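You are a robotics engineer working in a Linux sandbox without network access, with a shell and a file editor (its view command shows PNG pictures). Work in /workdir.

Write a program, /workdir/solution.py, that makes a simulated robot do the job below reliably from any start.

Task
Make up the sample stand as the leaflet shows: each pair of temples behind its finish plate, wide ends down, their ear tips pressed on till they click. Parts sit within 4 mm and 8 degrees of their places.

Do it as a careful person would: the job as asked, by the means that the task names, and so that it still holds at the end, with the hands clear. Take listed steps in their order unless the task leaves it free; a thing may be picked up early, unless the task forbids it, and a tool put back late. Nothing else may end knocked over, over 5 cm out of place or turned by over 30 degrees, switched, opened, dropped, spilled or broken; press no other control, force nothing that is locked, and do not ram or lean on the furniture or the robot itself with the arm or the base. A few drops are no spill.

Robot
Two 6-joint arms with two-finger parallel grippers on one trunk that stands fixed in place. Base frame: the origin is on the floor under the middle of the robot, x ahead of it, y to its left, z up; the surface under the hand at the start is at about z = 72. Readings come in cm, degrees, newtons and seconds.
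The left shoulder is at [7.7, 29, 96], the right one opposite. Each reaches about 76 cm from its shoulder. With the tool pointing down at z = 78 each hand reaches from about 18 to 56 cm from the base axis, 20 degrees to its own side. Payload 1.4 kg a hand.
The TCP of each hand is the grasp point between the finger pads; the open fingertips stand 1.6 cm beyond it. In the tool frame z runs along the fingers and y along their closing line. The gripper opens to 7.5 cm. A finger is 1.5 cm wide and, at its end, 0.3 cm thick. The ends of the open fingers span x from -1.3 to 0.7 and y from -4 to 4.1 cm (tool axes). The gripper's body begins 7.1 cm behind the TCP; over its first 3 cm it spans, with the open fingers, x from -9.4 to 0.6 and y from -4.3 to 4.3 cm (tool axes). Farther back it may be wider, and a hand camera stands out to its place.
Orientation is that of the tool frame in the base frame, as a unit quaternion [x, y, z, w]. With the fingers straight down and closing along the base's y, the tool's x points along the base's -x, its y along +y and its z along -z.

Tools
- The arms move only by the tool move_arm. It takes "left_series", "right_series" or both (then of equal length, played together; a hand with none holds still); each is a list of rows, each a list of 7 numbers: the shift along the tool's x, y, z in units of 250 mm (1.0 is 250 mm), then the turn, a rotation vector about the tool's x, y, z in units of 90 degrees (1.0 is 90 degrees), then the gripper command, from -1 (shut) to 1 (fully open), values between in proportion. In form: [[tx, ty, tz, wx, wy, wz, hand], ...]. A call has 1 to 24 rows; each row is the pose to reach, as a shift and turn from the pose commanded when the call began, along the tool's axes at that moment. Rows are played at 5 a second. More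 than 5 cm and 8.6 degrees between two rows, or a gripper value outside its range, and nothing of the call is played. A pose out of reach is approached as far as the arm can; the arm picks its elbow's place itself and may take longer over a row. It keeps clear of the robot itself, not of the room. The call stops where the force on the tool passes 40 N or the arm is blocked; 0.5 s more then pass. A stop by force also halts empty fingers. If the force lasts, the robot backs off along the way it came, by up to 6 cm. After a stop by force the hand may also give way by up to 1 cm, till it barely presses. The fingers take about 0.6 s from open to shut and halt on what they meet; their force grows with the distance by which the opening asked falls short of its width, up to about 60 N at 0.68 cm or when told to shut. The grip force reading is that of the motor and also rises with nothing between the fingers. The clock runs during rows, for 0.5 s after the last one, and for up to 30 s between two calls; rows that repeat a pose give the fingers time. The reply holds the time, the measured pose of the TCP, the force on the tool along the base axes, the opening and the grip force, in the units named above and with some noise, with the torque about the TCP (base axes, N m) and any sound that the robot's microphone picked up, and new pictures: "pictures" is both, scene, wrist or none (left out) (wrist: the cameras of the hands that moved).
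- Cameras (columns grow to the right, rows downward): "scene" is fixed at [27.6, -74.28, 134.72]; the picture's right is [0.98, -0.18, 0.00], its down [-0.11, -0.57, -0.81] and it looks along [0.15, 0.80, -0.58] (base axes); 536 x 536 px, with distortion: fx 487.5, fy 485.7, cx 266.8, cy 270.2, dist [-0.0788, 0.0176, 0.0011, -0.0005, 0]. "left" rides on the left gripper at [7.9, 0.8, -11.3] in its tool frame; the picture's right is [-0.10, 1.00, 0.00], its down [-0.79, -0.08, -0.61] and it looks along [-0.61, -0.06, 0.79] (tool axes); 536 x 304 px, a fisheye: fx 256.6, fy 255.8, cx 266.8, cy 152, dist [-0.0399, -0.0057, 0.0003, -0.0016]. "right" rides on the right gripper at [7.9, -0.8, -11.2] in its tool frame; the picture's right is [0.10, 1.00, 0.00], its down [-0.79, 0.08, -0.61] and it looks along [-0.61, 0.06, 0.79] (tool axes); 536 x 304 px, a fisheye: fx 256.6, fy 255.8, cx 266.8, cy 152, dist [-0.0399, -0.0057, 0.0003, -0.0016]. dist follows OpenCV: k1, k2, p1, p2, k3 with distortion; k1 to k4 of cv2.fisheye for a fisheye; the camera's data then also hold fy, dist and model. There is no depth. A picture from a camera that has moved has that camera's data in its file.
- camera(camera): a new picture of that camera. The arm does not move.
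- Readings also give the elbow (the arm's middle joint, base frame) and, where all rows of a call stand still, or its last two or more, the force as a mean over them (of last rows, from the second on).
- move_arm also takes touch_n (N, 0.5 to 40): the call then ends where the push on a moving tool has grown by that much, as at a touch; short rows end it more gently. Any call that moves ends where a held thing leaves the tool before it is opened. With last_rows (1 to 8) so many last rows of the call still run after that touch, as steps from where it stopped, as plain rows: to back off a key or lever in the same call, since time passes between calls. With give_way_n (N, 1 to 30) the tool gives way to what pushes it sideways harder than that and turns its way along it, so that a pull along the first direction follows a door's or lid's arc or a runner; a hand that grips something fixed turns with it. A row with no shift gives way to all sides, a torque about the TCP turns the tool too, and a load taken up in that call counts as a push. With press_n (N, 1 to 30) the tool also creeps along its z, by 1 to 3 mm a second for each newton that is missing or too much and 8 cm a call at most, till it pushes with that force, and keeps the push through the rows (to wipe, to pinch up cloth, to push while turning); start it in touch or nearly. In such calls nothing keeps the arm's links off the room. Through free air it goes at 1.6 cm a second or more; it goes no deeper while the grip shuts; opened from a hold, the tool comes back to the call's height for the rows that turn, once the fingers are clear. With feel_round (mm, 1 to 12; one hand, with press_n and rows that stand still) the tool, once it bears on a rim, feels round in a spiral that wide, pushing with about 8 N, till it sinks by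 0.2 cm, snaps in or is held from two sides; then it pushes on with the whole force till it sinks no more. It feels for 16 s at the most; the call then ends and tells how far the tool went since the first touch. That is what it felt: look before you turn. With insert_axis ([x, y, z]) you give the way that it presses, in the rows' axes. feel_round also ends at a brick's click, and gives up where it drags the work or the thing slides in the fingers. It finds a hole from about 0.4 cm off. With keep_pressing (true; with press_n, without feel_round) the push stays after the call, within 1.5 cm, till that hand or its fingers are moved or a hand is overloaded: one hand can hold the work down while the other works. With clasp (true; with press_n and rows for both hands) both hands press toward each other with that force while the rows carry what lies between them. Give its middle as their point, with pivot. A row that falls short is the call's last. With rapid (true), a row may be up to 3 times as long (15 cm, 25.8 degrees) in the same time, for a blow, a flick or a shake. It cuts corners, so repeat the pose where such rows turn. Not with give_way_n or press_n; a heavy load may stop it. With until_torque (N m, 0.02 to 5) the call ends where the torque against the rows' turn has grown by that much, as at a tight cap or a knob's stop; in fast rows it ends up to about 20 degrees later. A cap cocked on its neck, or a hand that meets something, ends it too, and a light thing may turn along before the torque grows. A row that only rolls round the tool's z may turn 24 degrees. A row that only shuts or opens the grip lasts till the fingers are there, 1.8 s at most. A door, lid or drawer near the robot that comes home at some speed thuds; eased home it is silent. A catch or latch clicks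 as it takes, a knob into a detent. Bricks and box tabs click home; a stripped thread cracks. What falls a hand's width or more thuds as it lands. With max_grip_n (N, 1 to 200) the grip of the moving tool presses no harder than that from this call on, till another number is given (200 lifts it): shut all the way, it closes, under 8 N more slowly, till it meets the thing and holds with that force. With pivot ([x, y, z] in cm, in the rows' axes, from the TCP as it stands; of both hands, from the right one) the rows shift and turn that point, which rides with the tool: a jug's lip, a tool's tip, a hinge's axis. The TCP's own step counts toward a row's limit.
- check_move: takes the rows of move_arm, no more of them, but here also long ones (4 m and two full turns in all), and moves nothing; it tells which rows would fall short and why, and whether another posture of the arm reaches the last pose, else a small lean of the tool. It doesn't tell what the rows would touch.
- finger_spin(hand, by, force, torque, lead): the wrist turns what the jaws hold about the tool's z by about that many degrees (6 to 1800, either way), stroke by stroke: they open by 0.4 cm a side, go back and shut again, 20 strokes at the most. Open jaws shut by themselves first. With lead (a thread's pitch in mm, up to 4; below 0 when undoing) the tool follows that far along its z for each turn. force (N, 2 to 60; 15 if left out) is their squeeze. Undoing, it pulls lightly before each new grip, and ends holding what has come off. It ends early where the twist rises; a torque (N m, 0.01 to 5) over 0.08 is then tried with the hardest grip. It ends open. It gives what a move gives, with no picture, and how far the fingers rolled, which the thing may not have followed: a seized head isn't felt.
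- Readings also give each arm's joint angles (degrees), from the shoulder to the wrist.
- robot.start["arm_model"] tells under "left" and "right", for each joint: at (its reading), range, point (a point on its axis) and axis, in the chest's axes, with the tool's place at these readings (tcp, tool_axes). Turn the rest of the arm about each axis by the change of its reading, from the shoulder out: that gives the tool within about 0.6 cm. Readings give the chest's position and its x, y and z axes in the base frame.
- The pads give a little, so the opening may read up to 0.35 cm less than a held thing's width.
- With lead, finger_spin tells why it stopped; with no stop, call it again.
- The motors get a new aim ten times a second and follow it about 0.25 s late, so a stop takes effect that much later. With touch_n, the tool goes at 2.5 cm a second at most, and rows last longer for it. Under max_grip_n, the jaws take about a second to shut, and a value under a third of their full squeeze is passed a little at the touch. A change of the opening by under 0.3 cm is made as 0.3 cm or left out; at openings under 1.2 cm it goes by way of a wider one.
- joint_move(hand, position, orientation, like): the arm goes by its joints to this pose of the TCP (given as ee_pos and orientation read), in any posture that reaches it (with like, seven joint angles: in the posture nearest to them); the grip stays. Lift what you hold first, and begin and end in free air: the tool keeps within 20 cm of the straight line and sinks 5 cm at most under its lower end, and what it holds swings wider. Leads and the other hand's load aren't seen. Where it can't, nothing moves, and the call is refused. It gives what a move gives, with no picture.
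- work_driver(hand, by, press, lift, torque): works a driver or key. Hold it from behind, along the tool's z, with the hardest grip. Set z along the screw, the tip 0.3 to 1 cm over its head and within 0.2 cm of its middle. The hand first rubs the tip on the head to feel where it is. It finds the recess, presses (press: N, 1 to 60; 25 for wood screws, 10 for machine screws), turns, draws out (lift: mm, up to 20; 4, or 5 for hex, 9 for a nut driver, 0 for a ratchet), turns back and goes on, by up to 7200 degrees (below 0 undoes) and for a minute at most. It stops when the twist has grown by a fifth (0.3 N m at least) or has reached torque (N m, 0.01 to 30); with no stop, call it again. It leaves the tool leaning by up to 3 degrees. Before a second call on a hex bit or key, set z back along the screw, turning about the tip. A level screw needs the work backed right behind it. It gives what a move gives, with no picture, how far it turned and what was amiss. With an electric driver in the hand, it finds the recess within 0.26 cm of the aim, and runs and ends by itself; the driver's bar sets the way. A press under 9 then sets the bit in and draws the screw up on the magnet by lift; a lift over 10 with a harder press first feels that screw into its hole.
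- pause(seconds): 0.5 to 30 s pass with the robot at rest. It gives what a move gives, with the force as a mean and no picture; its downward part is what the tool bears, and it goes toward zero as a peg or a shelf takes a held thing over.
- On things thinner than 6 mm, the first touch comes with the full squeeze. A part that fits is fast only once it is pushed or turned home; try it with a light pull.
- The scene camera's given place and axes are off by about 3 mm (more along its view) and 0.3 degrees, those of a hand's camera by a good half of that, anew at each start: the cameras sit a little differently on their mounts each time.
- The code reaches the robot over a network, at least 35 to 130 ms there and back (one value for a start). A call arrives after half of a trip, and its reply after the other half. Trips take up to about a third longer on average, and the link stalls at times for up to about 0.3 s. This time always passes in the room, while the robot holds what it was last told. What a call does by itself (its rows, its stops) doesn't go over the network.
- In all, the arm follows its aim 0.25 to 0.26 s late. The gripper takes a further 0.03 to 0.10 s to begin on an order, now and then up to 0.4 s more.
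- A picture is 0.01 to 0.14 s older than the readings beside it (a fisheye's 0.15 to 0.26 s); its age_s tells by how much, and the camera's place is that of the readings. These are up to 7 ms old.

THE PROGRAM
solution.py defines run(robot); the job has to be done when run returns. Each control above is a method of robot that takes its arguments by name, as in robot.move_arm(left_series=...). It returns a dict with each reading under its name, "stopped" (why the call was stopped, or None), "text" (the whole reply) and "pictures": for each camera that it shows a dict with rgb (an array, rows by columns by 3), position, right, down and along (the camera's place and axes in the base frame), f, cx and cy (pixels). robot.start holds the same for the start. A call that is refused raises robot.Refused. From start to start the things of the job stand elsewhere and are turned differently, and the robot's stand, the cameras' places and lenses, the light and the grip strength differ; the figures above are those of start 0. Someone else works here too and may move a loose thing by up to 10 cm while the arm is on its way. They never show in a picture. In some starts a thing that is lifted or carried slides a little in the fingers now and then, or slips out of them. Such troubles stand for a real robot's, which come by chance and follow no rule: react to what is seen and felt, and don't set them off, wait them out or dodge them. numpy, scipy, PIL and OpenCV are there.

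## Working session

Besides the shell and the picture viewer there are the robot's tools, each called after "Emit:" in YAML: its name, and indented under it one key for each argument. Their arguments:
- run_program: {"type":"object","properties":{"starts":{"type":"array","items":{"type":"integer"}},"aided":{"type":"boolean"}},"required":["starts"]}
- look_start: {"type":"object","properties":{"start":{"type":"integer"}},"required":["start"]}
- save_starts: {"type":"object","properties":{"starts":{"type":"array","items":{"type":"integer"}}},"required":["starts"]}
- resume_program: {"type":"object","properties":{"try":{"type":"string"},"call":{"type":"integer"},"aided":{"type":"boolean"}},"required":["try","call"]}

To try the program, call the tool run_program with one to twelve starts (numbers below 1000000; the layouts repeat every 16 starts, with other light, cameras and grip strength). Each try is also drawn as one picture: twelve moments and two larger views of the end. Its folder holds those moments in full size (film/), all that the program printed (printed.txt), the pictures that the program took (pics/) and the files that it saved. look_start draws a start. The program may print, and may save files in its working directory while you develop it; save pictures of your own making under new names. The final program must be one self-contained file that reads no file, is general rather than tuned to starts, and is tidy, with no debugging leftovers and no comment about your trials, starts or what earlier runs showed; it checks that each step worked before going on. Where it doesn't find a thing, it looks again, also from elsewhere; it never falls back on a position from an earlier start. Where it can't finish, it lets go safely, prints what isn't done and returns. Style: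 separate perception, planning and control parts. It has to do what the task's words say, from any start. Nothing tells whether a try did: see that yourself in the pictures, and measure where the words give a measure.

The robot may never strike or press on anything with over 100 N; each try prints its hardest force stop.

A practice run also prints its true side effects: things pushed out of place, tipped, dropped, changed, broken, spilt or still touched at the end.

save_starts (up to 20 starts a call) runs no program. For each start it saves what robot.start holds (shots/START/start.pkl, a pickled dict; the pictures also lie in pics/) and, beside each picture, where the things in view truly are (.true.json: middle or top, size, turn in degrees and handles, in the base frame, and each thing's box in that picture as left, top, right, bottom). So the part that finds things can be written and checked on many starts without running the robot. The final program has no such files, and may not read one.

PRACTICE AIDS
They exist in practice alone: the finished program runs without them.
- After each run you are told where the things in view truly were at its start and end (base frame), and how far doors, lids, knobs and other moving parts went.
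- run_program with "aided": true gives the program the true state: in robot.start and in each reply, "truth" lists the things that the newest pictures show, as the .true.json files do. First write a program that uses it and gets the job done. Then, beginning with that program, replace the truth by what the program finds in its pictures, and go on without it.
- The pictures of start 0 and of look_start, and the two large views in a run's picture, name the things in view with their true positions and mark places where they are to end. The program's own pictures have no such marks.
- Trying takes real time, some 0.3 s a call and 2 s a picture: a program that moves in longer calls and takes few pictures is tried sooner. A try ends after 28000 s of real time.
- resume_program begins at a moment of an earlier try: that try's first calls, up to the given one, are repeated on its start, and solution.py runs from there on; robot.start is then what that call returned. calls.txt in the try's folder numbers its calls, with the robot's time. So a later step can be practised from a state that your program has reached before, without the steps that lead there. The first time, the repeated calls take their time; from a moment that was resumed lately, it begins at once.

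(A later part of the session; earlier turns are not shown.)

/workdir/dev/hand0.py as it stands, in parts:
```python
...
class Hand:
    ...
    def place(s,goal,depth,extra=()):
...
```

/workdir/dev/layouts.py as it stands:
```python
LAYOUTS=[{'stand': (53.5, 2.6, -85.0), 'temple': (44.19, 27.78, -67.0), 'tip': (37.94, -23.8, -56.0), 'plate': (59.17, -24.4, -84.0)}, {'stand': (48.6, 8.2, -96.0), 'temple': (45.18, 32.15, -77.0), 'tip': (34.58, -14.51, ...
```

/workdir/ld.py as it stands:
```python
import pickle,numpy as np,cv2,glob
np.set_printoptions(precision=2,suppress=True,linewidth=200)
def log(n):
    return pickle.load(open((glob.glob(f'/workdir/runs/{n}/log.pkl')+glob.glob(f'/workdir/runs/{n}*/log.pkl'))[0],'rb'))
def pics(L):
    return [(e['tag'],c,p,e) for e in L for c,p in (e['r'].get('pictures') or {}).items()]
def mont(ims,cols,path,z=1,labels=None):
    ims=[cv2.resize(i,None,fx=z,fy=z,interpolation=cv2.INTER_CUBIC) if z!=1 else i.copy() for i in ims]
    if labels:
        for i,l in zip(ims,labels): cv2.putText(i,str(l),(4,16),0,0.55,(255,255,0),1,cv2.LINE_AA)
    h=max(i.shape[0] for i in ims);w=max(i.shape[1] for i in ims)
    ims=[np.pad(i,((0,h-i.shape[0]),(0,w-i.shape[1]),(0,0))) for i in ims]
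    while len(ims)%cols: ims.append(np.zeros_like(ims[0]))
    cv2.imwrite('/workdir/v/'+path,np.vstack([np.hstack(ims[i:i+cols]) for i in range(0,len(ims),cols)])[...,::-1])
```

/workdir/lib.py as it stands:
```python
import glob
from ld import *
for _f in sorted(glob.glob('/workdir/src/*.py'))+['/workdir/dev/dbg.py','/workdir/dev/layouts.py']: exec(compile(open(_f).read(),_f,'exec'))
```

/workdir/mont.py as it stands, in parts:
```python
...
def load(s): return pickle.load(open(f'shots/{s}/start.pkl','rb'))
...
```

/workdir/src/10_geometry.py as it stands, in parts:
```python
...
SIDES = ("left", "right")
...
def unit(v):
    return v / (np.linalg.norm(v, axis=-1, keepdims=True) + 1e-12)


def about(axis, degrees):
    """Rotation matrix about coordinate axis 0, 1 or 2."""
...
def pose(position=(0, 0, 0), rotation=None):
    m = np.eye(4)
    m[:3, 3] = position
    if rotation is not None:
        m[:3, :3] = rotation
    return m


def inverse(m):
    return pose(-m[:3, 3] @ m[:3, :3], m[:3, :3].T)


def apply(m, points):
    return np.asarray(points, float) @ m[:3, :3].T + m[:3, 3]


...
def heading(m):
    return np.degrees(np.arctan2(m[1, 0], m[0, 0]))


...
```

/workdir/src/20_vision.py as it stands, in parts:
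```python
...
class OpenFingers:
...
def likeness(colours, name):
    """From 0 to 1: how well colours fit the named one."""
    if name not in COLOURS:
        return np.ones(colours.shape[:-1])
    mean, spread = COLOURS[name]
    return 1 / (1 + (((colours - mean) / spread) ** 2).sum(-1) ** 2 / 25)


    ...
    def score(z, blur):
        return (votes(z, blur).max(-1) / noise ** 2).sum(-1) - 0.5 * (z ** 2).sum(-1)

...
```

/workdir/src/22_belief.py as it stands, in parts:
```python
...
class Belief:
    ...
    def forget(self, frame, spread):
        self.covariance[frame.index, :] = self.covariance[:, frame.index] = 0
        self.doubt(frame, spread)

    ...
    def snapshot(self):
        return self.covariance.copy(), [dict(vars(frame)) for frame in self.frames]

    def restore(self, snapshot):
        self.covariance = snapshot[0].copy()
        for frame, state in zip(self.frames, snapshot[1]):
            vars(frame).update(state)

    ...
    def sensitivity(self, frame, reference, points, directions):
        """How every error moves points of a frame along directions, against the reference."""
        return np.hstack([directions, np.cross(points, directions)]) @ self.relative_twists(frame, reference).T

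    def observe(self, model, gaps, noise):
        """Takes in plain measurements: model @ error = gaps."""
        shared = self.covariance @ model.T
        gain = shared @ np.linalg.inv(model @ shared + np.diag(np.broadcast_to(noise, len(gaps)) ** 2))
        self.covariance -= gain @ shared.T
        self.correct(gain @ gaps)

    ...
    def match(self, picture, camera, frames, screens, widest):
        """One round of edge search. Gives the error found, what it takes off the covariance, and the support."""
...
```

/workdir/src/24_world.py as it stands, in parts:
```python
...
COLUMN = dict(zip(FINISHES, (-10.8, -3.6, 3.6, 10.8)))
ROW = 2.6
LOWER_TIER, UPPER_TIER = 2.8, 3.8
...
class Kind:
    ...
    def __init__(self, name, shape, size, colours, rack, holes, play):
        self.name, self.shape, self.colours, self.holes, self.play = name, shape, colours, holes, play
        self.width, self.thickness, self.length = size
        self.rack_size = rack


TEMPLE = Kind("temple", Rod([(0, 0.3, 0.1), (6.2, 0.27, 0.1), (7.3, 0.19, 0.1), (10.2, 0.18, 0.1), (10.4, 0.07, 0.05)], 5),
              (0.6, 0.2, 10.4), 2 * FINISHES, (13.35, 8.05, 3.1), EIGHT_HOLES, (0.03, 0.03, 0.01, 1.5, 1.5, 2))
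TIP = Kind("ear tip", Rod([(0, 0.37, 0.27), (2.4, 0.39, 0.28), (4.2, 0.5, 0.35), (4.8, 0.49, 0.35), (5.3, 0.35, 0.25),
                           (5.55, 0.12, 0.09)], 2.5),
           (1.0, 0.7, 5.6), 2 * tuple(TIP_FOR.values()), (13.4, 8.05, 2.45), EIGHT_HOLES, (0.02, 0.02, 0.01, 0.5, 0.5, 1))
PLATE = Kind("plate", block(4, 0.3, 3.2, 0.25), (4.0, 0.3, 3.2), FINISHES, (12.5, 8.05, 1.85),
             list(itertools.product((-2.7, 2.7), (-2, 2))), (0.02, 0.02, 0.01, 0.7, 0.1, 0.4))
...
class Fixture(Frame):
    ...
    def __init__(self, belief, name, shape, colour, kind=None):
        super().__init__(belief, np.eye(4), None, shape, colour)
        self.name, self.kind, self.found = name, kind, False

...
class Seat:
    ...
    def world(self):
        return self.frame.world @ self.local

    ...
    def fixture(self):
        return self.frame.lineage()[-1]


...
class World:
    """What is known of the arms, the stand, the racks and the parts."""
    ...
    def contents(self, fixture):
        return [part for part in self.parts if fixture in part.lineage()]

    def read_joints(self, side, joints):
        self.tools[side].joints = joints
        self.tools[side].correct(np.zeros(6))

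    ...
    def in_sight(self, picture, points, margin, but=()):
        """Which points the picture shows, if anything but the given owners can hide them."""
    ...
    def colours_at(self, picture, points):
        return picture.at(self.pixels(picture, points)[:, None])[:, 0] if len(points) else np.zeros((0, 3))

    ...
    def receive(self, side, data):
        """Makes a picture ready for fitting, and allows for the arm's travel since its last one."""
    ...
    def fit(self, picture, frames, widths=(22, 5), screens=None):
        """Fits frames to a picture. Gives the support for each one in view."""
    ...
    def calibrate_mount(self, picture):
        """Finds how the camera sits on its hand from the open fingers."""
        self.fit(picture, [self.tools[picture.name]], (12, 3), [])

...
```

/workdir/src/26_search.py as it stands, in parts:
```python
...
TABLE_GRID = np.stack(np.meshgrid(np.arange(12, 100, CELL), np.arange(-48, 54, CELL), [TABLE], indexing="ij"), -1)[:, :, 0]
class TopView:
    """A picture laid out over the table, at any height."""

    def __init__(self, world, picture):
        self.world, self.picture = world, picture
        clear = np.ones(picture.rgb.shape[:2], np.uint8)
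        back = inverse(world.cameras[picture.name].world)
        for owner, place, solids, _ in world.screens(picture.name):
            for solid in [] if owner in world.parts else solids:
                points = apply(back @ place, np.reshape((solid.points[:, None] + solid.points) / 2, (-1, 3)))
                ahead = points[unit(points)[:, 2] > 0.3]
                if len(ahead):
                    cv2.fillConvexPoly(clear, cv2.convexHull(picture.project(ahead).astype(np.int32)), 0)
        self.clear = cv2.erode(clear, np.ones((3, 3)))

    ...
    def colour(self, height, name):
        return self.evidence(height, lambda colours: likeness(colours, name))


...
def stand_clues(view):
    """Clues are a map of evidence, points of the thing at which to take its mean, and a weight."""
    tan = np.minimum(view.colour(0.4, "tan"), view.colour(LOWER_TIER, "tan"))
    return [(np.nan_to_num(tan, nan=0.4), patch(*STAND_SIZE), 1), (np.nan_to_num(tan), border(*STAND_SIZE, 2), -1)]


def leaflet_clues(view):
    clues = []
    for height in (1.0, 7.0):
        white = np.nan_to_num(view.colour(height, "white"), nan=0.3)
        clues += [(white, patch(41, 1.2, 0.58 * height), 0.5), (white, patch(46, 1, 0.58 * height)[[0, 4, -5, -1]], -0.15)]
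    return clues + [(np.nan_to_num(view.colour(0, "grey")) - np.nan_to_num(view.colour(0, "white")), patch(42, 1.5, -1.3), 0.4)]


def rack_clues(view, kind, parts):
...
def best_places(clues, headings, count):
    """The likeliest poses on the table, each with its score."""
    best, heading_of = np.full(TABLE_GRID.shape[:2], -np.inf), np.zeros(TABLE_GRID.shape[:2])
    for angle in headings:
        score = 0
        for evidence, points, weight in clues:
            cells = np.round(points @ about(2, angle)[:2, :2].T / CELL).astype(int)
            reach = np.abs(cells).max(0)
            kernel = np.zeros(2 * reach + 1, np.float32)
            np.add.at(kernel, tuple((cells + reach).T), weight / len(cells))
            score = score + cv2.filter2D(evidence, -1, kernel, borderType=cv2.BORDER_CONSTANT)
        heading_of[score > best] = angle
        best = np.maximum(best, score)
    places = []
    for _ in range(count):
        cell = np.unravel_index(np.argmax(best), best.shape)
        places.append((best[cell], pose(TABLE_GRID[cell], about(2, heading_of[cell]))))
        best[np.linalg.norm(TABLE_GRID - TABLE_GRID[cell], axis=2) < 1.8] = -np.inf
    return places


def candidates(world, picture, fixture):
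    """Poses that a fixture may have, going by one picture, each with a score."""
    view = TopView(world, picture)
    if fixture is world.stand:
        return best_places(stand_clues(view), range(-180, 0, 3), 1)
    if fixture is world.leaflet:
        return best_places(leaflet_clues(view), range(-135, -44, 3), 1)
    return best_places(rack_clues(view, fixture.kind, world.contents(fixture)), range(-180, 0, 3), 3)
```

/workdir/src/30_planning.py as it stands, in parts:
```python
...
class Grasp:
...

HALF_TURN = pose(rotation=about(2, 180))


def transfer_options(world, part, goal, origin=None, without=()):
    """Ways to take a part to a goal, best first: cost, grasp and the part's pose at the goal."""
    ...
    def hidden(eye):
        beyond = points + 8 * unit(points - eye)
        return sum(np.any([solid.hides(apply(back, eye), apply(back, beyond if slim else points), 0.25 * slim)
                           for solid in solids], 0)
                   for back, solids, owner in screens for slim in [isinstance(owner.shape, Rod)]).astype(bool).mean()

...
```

View /workdir/v/a.png

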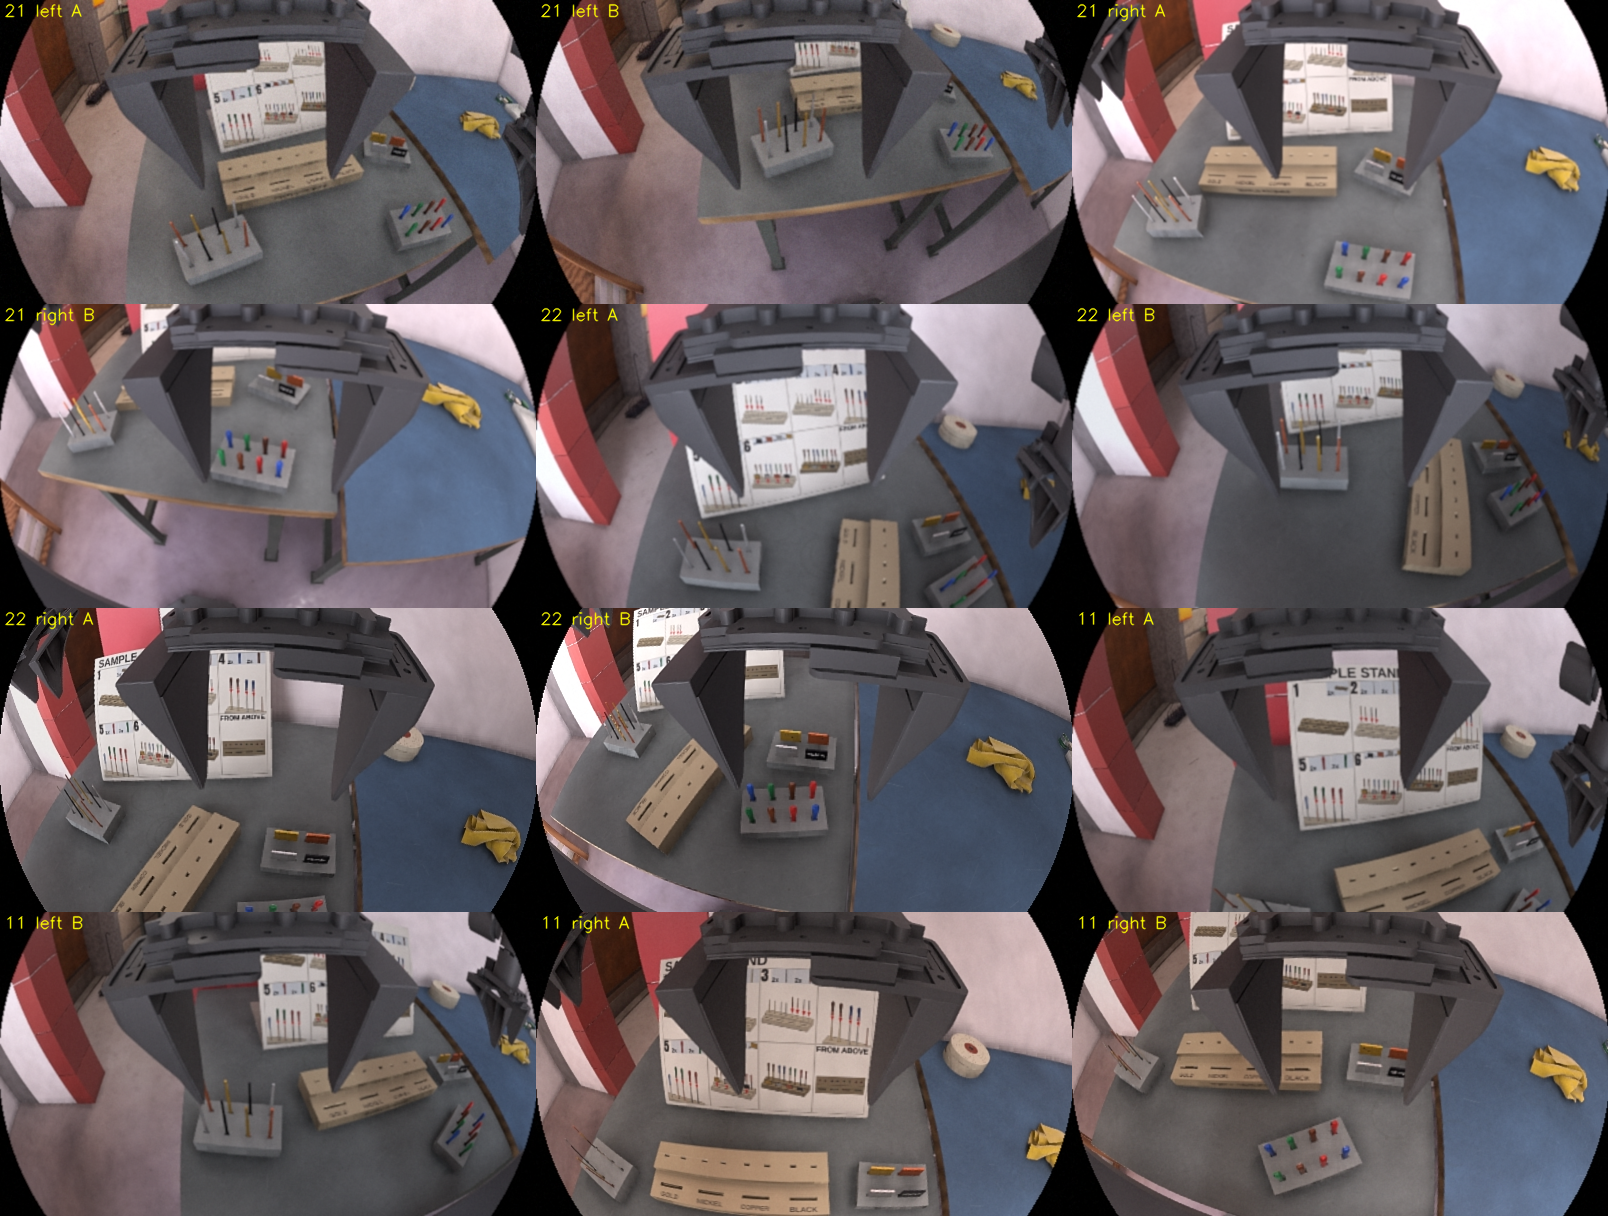

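```bash
cd /workdir; python - <<'E'
s=open('src/26_search.py').read()
s=s.replace('''    def __init__(self, world, picture):
        self.world, self.picture = world, picture
        clear''','''    def __init__(self, world, picture, sought):
        self.world, self.picture = world, picture
        clear''')
s=s.replace("for solid in [] if owner in world.parts else solids:","for solid in [] if owner is sought or owner in world.parts else solids:")
s=s[:s.index("def candidates(")]
s+='''def candidates(world, picture, fixture):
    """Poses that a fixture may have, going by the colours in one picture."""
    view = TopView(world, picture, fixture)
    if fixture is world.leaflet:
        return best_places(leaflet_clues(view), range(-135, -44, 3), 2)
    clues = stand_clues(view) if fixture is world.stand else rack_clues(view, fixture.kind, world.contents(fixture))
    places = best_places(clues, range(-180, 0, 3), 1 if fixture is world.stand else 3)
    if fixture is world.stand and not fixture.known:
        return places + [place @ HALF_TURN for place in places]
    if fixture.known:
        return [place if place[:3, 0] @ fixture.world[:3, 0] > 0 else place @ HALF_TURN for place in places]
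    return places


def colour_fit(world, picture, part):
    """How well each of its kind's colours fits a part in its rack; None if it is hidden."""
    kind = part.kind
    heights = np.linspace(part.seat.depth + 0.35, min(part.seat.depth + 4, kind.length - 0.2), 12)
    spread = (-1.7, 0, 1.7) if kind is PLATE else (0,)
    points = apply(part.world, [(x, 0, z) for x in spread for z in heights])
    points = points[world.in_sight(picture, points, 0.03, [part])]
    if len(points) < 4:
        return None
    colours = world.colours_at(picture, points)
    return {name: likeness(colours, name).mean() for name in kind.colours}


def name_colours(world, picture, rack):
    """Gives each part in a rack its colour. Tells how well each one in view fits."""
    parts = world.contents(rack)
    fits = [colour_fit(world, picture, part) for part in parts]
    names = [part.colour for part in parts] if rack.known else rack.kind.colours
    table = np.array([[fit[name] if fit else 0 for name in names] for fit in fits]).reshape(len(parts), len(parts))
    choice = linear_sum_assignment(table, maximize=True)[1]
    for part, index in zip(parts, choice):
        part.colour = names[index]
    return [fit[part.colour] for part, fit in zip(parts, fits) if fit]


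def slot_darkness(world, picture):
    """How much darker the stand is at its plate slots than at the same places on the other tier."""
    shades = []
    for y, z in ((-ROW, LOWER_TIER), (ROW, UPPER_TIER)):
        points = apply(world.stand.world, [(x + step, y, z) for x in COLUMN.values() for step in (-0.7, 0, 0.7)])
        points = points[world.in_sight(picture, points, 0.03, [world.stand])]
        across = [world.colours_at(picture, points + step * world.stand.world[:3, 1])[:, 0] for step in np.arange(-0.6, 0.7, 0.15)]
        shades.append(np.mean(np.max(across, 0) - np.min(across, 0)) if len(points) else 0)
    return shades[0] - shades[1]


def try_place(world, picture, fixture, place):
    """Takes a fixture to be seen at about this pose and fits it. Tells how well the picture bears that out."""
    belief, camera = world.belief, world.cameras[picture.name]
    if not fixture.found:
        fixture.local, fixture.found = place, True
        belief.forget(fixture, (8, 8, 0, 0, 0, 15))
    half = fixture.shape.solids[0].points[:, 0].max()
    ends = np.repeat([(-half, 0, 0), (half, 0, 0)], 2, 0)
    sight = unit(apply(place, ends[::2]) - camera.world[:3, 3])
    level = unit(np.cross(sight, Z))
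    across = np.stack([level, np.cross(sight, level)], 1).reshape(4, 3)
    gaps = ((apply(place, ends) - apply(fixture.world, ends)) * across).sum(1)
    belief.observe(belief.sensitivity(fixture, camera, apply(fixture.world, ends), across), gaps, 0.3 + 0.07 * half)
    support = world.fit(picture, [fixture], (30, 10, 3)).get(fixture)
    if not support or support.count < 45:
        return 0, 0, 0
    if fixture is world.stand:
        return support.mean, support.count, 0.2 if fixture.known else slot_darkness(world, picture)
    if fixture is world.leaflet:
        return support.mean, support.count, 0
    return support.mean, support.count, np.mean(name_colours(world, picture, fixture) or [0])
'''
s=s.replace("places.append((best[cell], pose(TABLE_GRID[cell], about(2, heading_of[cell]))))","places.append(pose(TABLE_GRID[cell], about(2, heading_of[cell])))").replace('"""The likeliest poses on the table, each with its score."""','"""The likeliest poses on the table."""')
open('src/26_search.py','w').write(s)
s=open('src/30_planning.py').read()
s=s.replace('HALF_TURN = pose(rotation=about(2, 180))\n\n\n','')
open('src/30_planning.py','w').write(s)
s=open('src/10_geometry.py').read()
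s=s.replace('''def inverse(m):''','''HALF_TURN = pose(rotation=about(2, 180))


def inverse(m):''')
open('src/10_geometry.py','w').write(s)
s=open('src/24_world.py').read()
s=s.replace("self.name, self.kind, self.found = name, kind, False","self.name, self.kind = name, kind\n        self.found = self.known = False")
open('src/24_world.py','w').write(s)
E
cat > t8.py <<'E'
from lib import *
import time,sys
for s in map(int,sys.argv[1:]):
    L=log('018_start%d'%s);lay=LAYOUTS[s%16]
    for t,h,p,e in pics(L)[3:]:
        W=World();i=[k for k,x in enumerate(L) if x is e][0]
        for k in SIDES: W.read_joints(k,np.delete(L[i-1]['r'][k+'_joint angles'],2))
        pic=W.receive(h,p);W.calibrate_mount(pic);out=[];t0=time.time()
        for f,k in ((W.stand,'stand'),(W.racks[TIP],'tip'),(W.racks[TEMPLE],'temple'),(W.racks[PLATE],'plate'),(W.leaflet,None)):
            snap=W.belief.snapshot();res=[]
            for T in candidates(W,pic,f):
                W.belief.restore(snap);r=try_place(W,pic,f,T);T=f.world
                d=np.r_[T[:2,3],heading(T)]-(lay[k] if k else 0)
                if k: d[2]=(d[2]+180)%360-180
                ok=k and np.hypot(*d[:2])<5 and abs(d[2])<10
                res.append((r[0]+r[2],ok,r,d,W.belief.snapshot()))
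            res.sort(key=lambda x:-x[0]);b=res[0]
            W.belief.restore(b[4] if b[1] else snap)
            o=[x for x in res if not x[1]][:1] if b[1] else []
            out.append('%s%s %.2f,%d,%.2f'%(f.name[:3],'+' if b[1] else '-',*b[2])+('' if k else ' (%.0f %.0f %.0f)'%tuple(b[3]))+''.join(' [%.2f,%.2f]'%(x[2][0],x[2][2]) for x in o))
        print(s,h[0],t,' | '.join(out))
print(time.time()-t0)
E
(OMP_NUM_THREADS=1 python t8.py 21 22 25 > /tmp/a.txt 2>&1 & OMP_NUM_THREADS=1 python t8.py 11 4 26 > /tmp/b.txt 2>&1; wait); cat /tmp/a.txt /tmp/b.txt
```

```text
21 l A sta+ 0.69,409,0.36 [0.60,-0.13] | ear+ 0.59,173,0.77 | tem+ 0.78,167,0.86 | pla- 0.26,136,0.50 | lea- 0.51,47,0.00 (75 13 -77)
21 l B sta+ 0.53,233,0.19 [0.47,-0.12] | ear+ 0.43,171,0.72 [0.26,0.50] | tem+ 0.65,182,0.82 [0.40,0.60] | pla- 0.16,68,0.43 | lea- 0.03,86,0.00 (54 -8 -49)
21 l C sta+ 0.66,530,0.42 [0.69,-0.40] | ear+ 0.53,80,0.63 [0.28,0.31] | tem- 0.28,151,0.33 | pla- 0.28,134,0.36 | lea- 0.53,161,0.00 (79 -1 -77)
21 r A sta- 0.11,264,0.08 | ear+ 0.76,138,0.93 | tem- 0.22,189,0.47 | pla- 0.33,158,0.41 | lea- 0.81,57,0.00 (77 -2 -80)
21 r B sta- 0.57,54,0.01 | ear+ 0.69,172,0.90 | tem- 0.33,155,0.76 | pla- 0.36,146,0.63 | lea- 0.10,183,0.00 (51 38 -112)
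21 r C sta+ 0.59,530,0.30 [0.47,-0.07] | ear- 0.42,133,0.17 | tem+ 0.49,145,0.55 [0.29,0.48] | pla+ 0.59,163,0.96 [0.36,0.29] | lea- 0.76,122,0.00 (77 -3 -79)
22 l A sta+ 0.64,266,0.34 [0.73,-0.33] | ear+ 0.78,100,0.81 | tem+ 0.65,192,0.73 | pla+ 0.43,181,0.93 [0.40,0.30] | lea- 0.95,64,0.00 (65 9 -78)
22 l B sta+ 0.62,381,0.41 [0.68,-0.34] | ear+ 0.48,182,0.60 | tem+ 0.76,120,0.83 [0.26,0.48] | pla- 0.22,51,0.51 | lea- 0.88,59,0.00 (64 9 -80)
22 l C sta+ 0.72,76,-0.03 [0.50,0.02] | ear- 0.40,159,0.05 | tem- 0.23,114,0.83 | pla+ 0.42,107,0.90 | lea- 0.75,135,0.00 (65 9 -79)
22 r A sta+ 0.69,267,0.78 [0.57,-0.75] | ear+ 0.91,46,0.96 [0.28,0.09] | tem+ 0.65,187,0.51 [0.30,0.52] | pla+ 0.63,161,0.95 [0.11,0.29] | lea- 0.92,123,0.00 (65 8 -79)
22 r B sta+ 0.66,275,0.68 [0.54,-0.61] | ear+ 0.71,158,0.97 | tem+ 0.63,185,0.61 [0.28,0.48] | pla- 0.25,144,0.51 | lea- 0.49,139,0.00 (77 41 -139)
22 r C sta+ 0.79,93,0.84 [0.59,-0.89] | ear- 0.64,105,0.11 | tem- 0.21,106,0.54 | pla- 0.65,91,0.51 | lea- 0.72,200,0.00 (65 9 -77)
25 l A sta+ 0.68,404,0.66 [0.55,-0.50] | ear+ 0.71,174,0.96 | tem+ 0.65,188,0.75 [0.31,0.42] | pla+ 0.61,131,0.96 [0.41,0.28] | lea- 0.00,0,0.00 (72 12 -86)
25 l B sta+ 0.67,342,0.45 [0.50,-0.40] | ear+ 0.63,176,0.97 | tem- 0.15,86,0.40 | pla- 0.10,145,0.35 | lea- 0.00,0,0.00 (71 21 -85)
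25 l C sta+ 0.82,116,0.72 [0.61,-0.42] | ear+ 0.71,46,0.93 | tem+ 0.69,66,0.79 | pla+ 0.56,182,0.93 | lea- 0.96,91,0.00 (72 11 -87)
25 r A sta+ 0.67,437,0.49 [0.66,-0.43] | ear+ 0.78,154,0.97 | tem+ 0.60,176,0.44 [0.28,0.54] | pla- 0.31,124,0.39 | lea- 0.81,130,0.00 (73 10 -87)
25 r B sta+ 0.67,255,0.25 [0.63,-0.12] | ear+ 0.60,135,0.96 [0.32,0.06] | tem- 0.36,163,0.66 | pla- 0.35,137,0.46 | lea- 0.09,181,0.00 (49 33 -110)
25 r C sta+ 0.68,365,0.50 [0.80,-0.42] | ear- 0.58,182,0.14 | tem- 0.50,153,0.38 | pla- 0.52,139,0.28 | lea- 0.66,190,0.00 (73 10 -88)
4.323734283447266
11 l A sta+ 0.56,422,0.56 [0.67,-0.52] | ear- 0.30,181,0.18 | tem- 0.25,186,0.61 | pla+ 0.35,183,0.88 [0.27,0.56] | lea- 0.86,113,0.00 (60 -3 -84)
11 l B sta+ 0.67,487,0.35 [0.67,-0.28] | ear+ 0.42,178,0.46 [0.62,0.26] | tem+ 0.78,156,0.90 [0.34,0.36] | pla+ 0.36,156,0.89 [0.22,0.29] | lea- 0.50,104,0.00 (60 -3 -84)
11 l C sta- 0.75,64,0.04 | ear- 0.05,153,0.30 | tem- 0.04,101,0.66 | pla- 0.22,184,0.29 | lea- 0.51,200,0.00 (61 -4 -83)
11 r A sta+ 0.63,380,0.67 [0.69,-0.66] | ear- 0.68,152,0.11 | tem- 0.43,155,0.54 | pla+ 0.53,189,0.91 [0.22,0.48] | lea- 0.88,91,0.00 (59 -4 -86)
11 r B sta- 0.14,477,0.13 | ear+ 0.74,174,0.68 | tem+ 0.54,152,0.53 [0.08,0.52] | pla+ 0.46,106,0.52 [0.18,0.50] | lea- 0.23,122,0.00 (43 41 -113)
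11 r C sta- 0.78,100,0.13 | ear- 0.13,194,0.42 | tem- 0.47,199,0.51 | pla- 0.48,117,0.45 | lea- 0.85,137,0.00 (60 -4 -86)
4 l A sta+ 0.68,491,0.55 [0.56,-0.04] | ear+ 0.55,172,0.86 | tem+ 0.68,188,0.75 | pla+ 0.49,158,0.94 [0.20,0.34] | lea- 0.17,80,0.00 (84 3 -44)
4 l B sta- 0.47,317,0.27 | ear+ 0.55,172,0.85 | tem+ 0.68,183,0.94 [0.19,0.57] | pla- 0.28,142,0.56 | lea- 0.04,157,0.00 (38 -7 -101)
4 l C sta+ 0.64,369,0.78 [0.67,-0.67] | ear- 0.38,169,0.21 | tem- 0.35,184,0.66 | pla+ 0.35,181,0.91 | lea- 0.62,168,0.00 (73 -1 -81)
4 r A sta+ 0.65,530,0.55 [0.66,-0.46] | ear+ 0.73,120,0.94 | tem+ 0.69,191,0.43 [0.15,0.50] | pla- 0.12,76,0.43 | lea- 0.86,67,0.00 (72 -1 -80)
4 r B sta+ 0.67,288,0.42 [0.49,-0.13] | ear+ 0.74,145,0.98 [0.34,0.06] | tem- 0.09,51,0.81 | pla- 0.12,123,0.57 | lea- 0.14,200,0.00 (51 41 -115)
4 r C sta+ 0.70,247,0.62 [0.78,-0.54] | ear- 0.38,174,0.09 | tem+ 0.44,120,0.62 [0.26,0.34] | pla+ 0.62,164,0.96 [0.40,0.53] | lea- 0.87,126,0.00 (72 -1 -79)
26 l A sta+ 0.66,409,0.76 [0.79,-0.67] | ear+ 0.66,174,0.94 | tem+ 0.62,188,0.66 [0.25,0.42] | pla+ 0.53,160,0.95 [0.30,0.59] | lea- 0.90,61,0.00 (65 9 -88)
26 l B sta+ 0.58,365,0.60 [0.59,-0.60] | ear+ 0.53,177,0.77 [0.36,0.66] | tem- 0.34,159,0.40 | pla- 0.24,134,0.66 | lea- 0.06,106,0.00 (53 17 -47)
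26 l C sta+ 0.82,102,0.94 [0.61,-0.68] | ear- 0.43,159,0.07 | tem- 0.33,185,0.61 | pla+ 0.46,182,0.92 | lea- 0.81,129,0.00 (65 8 -86)
26 r A sta+ 0.70,483,0.41 [0.74,-0.38] | ear+ 0.77,75,0.95 | tem+ 0.62,198,0.49 [0.30,0.33] | pla+ 0.68,137,0.97 [0.23,0.34] | lea- 0.85,155,0.00 (65 8 -87)
26 r B sta+ 0.71,316,0.16 [0.54,-0.01] | ear+ 0.58,173,0.95 | tem- 0.23,105,0.59 | pla- 0.32,145,0.43 | lea- 0.32,105,0.00 (79 39 -136)
26 r C sta+ 0.75,261,0.45 [0.87,-0.42] | ear- 0.37,180,0.08 | tem- 0.57,137,0.38 | pla+ 0.57,68,0.95 [0.16,0.56] | lea- 0.61,201,0.00 (65 9 -87)
4.3695924282073975
```

```bash
cd /workdir; python - <<'E'
from ld import *
import re,collections,glob
C=collections.Counter()
for f in glob.glob('runs/*/log.pkl'):
    try: L=pickle.load(open(f,'rb'))
    except Exception as e: continue
    for e in L:
        r=e.get('r') if isinstance(e,dict) else None
        if not r or 'text' not in r: continue
        for line in r['text'].split('\n'):
            if re.match(r'(left_|right_|clock|chest)',line): continue
            C[re.sub(r'[-\d.]+','#',line)[:230]]+=1
        if r.get('stopped'): C['STOP '+re.sub(r'[-\d.]+','#',r['stopped'])]+=1
for k,v in C.most_common(40): print(v,k)
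E
```

```text
691 left joints allow a turn about the tool's z of: [#, #]
305 taken
95 right joints allow a turn about the tool's z of: [#, #]
6 left hand out of reach, approached as far as the arm can: row # (row #: joint # at its end (# is at the shoulder); short by # cm and # degrees)
3 right hand out of reach, approached as far as the arm can: row # (row #: joint # at its end (# is at the shoulder); short by # cm and # degrees)
2 heard: snap
2 stops so far: #
2 stopped in row # (left hand): the arm was blocked; the commanded pose is now the measured one
2 STOP stopped in row # (left hand): the arm was blocked; the commanded pose is now the measured one
1 left hand out of reach, approached as far as the arm can: row # (row #: the arm can't take that pose from this posture; short by # cm and # degrees)
1 stops so far: #, the hardest at # N
1 stopped in row # (left hand): the force on the tool passed its limit at # N (the readings are from after the stop); the commanded pose is now the measured one
1 STOP stopped in row # (left hand): the force on the tool passed its limit at # N (the readings are from after the stop); the commanded pose is now the measured one
```

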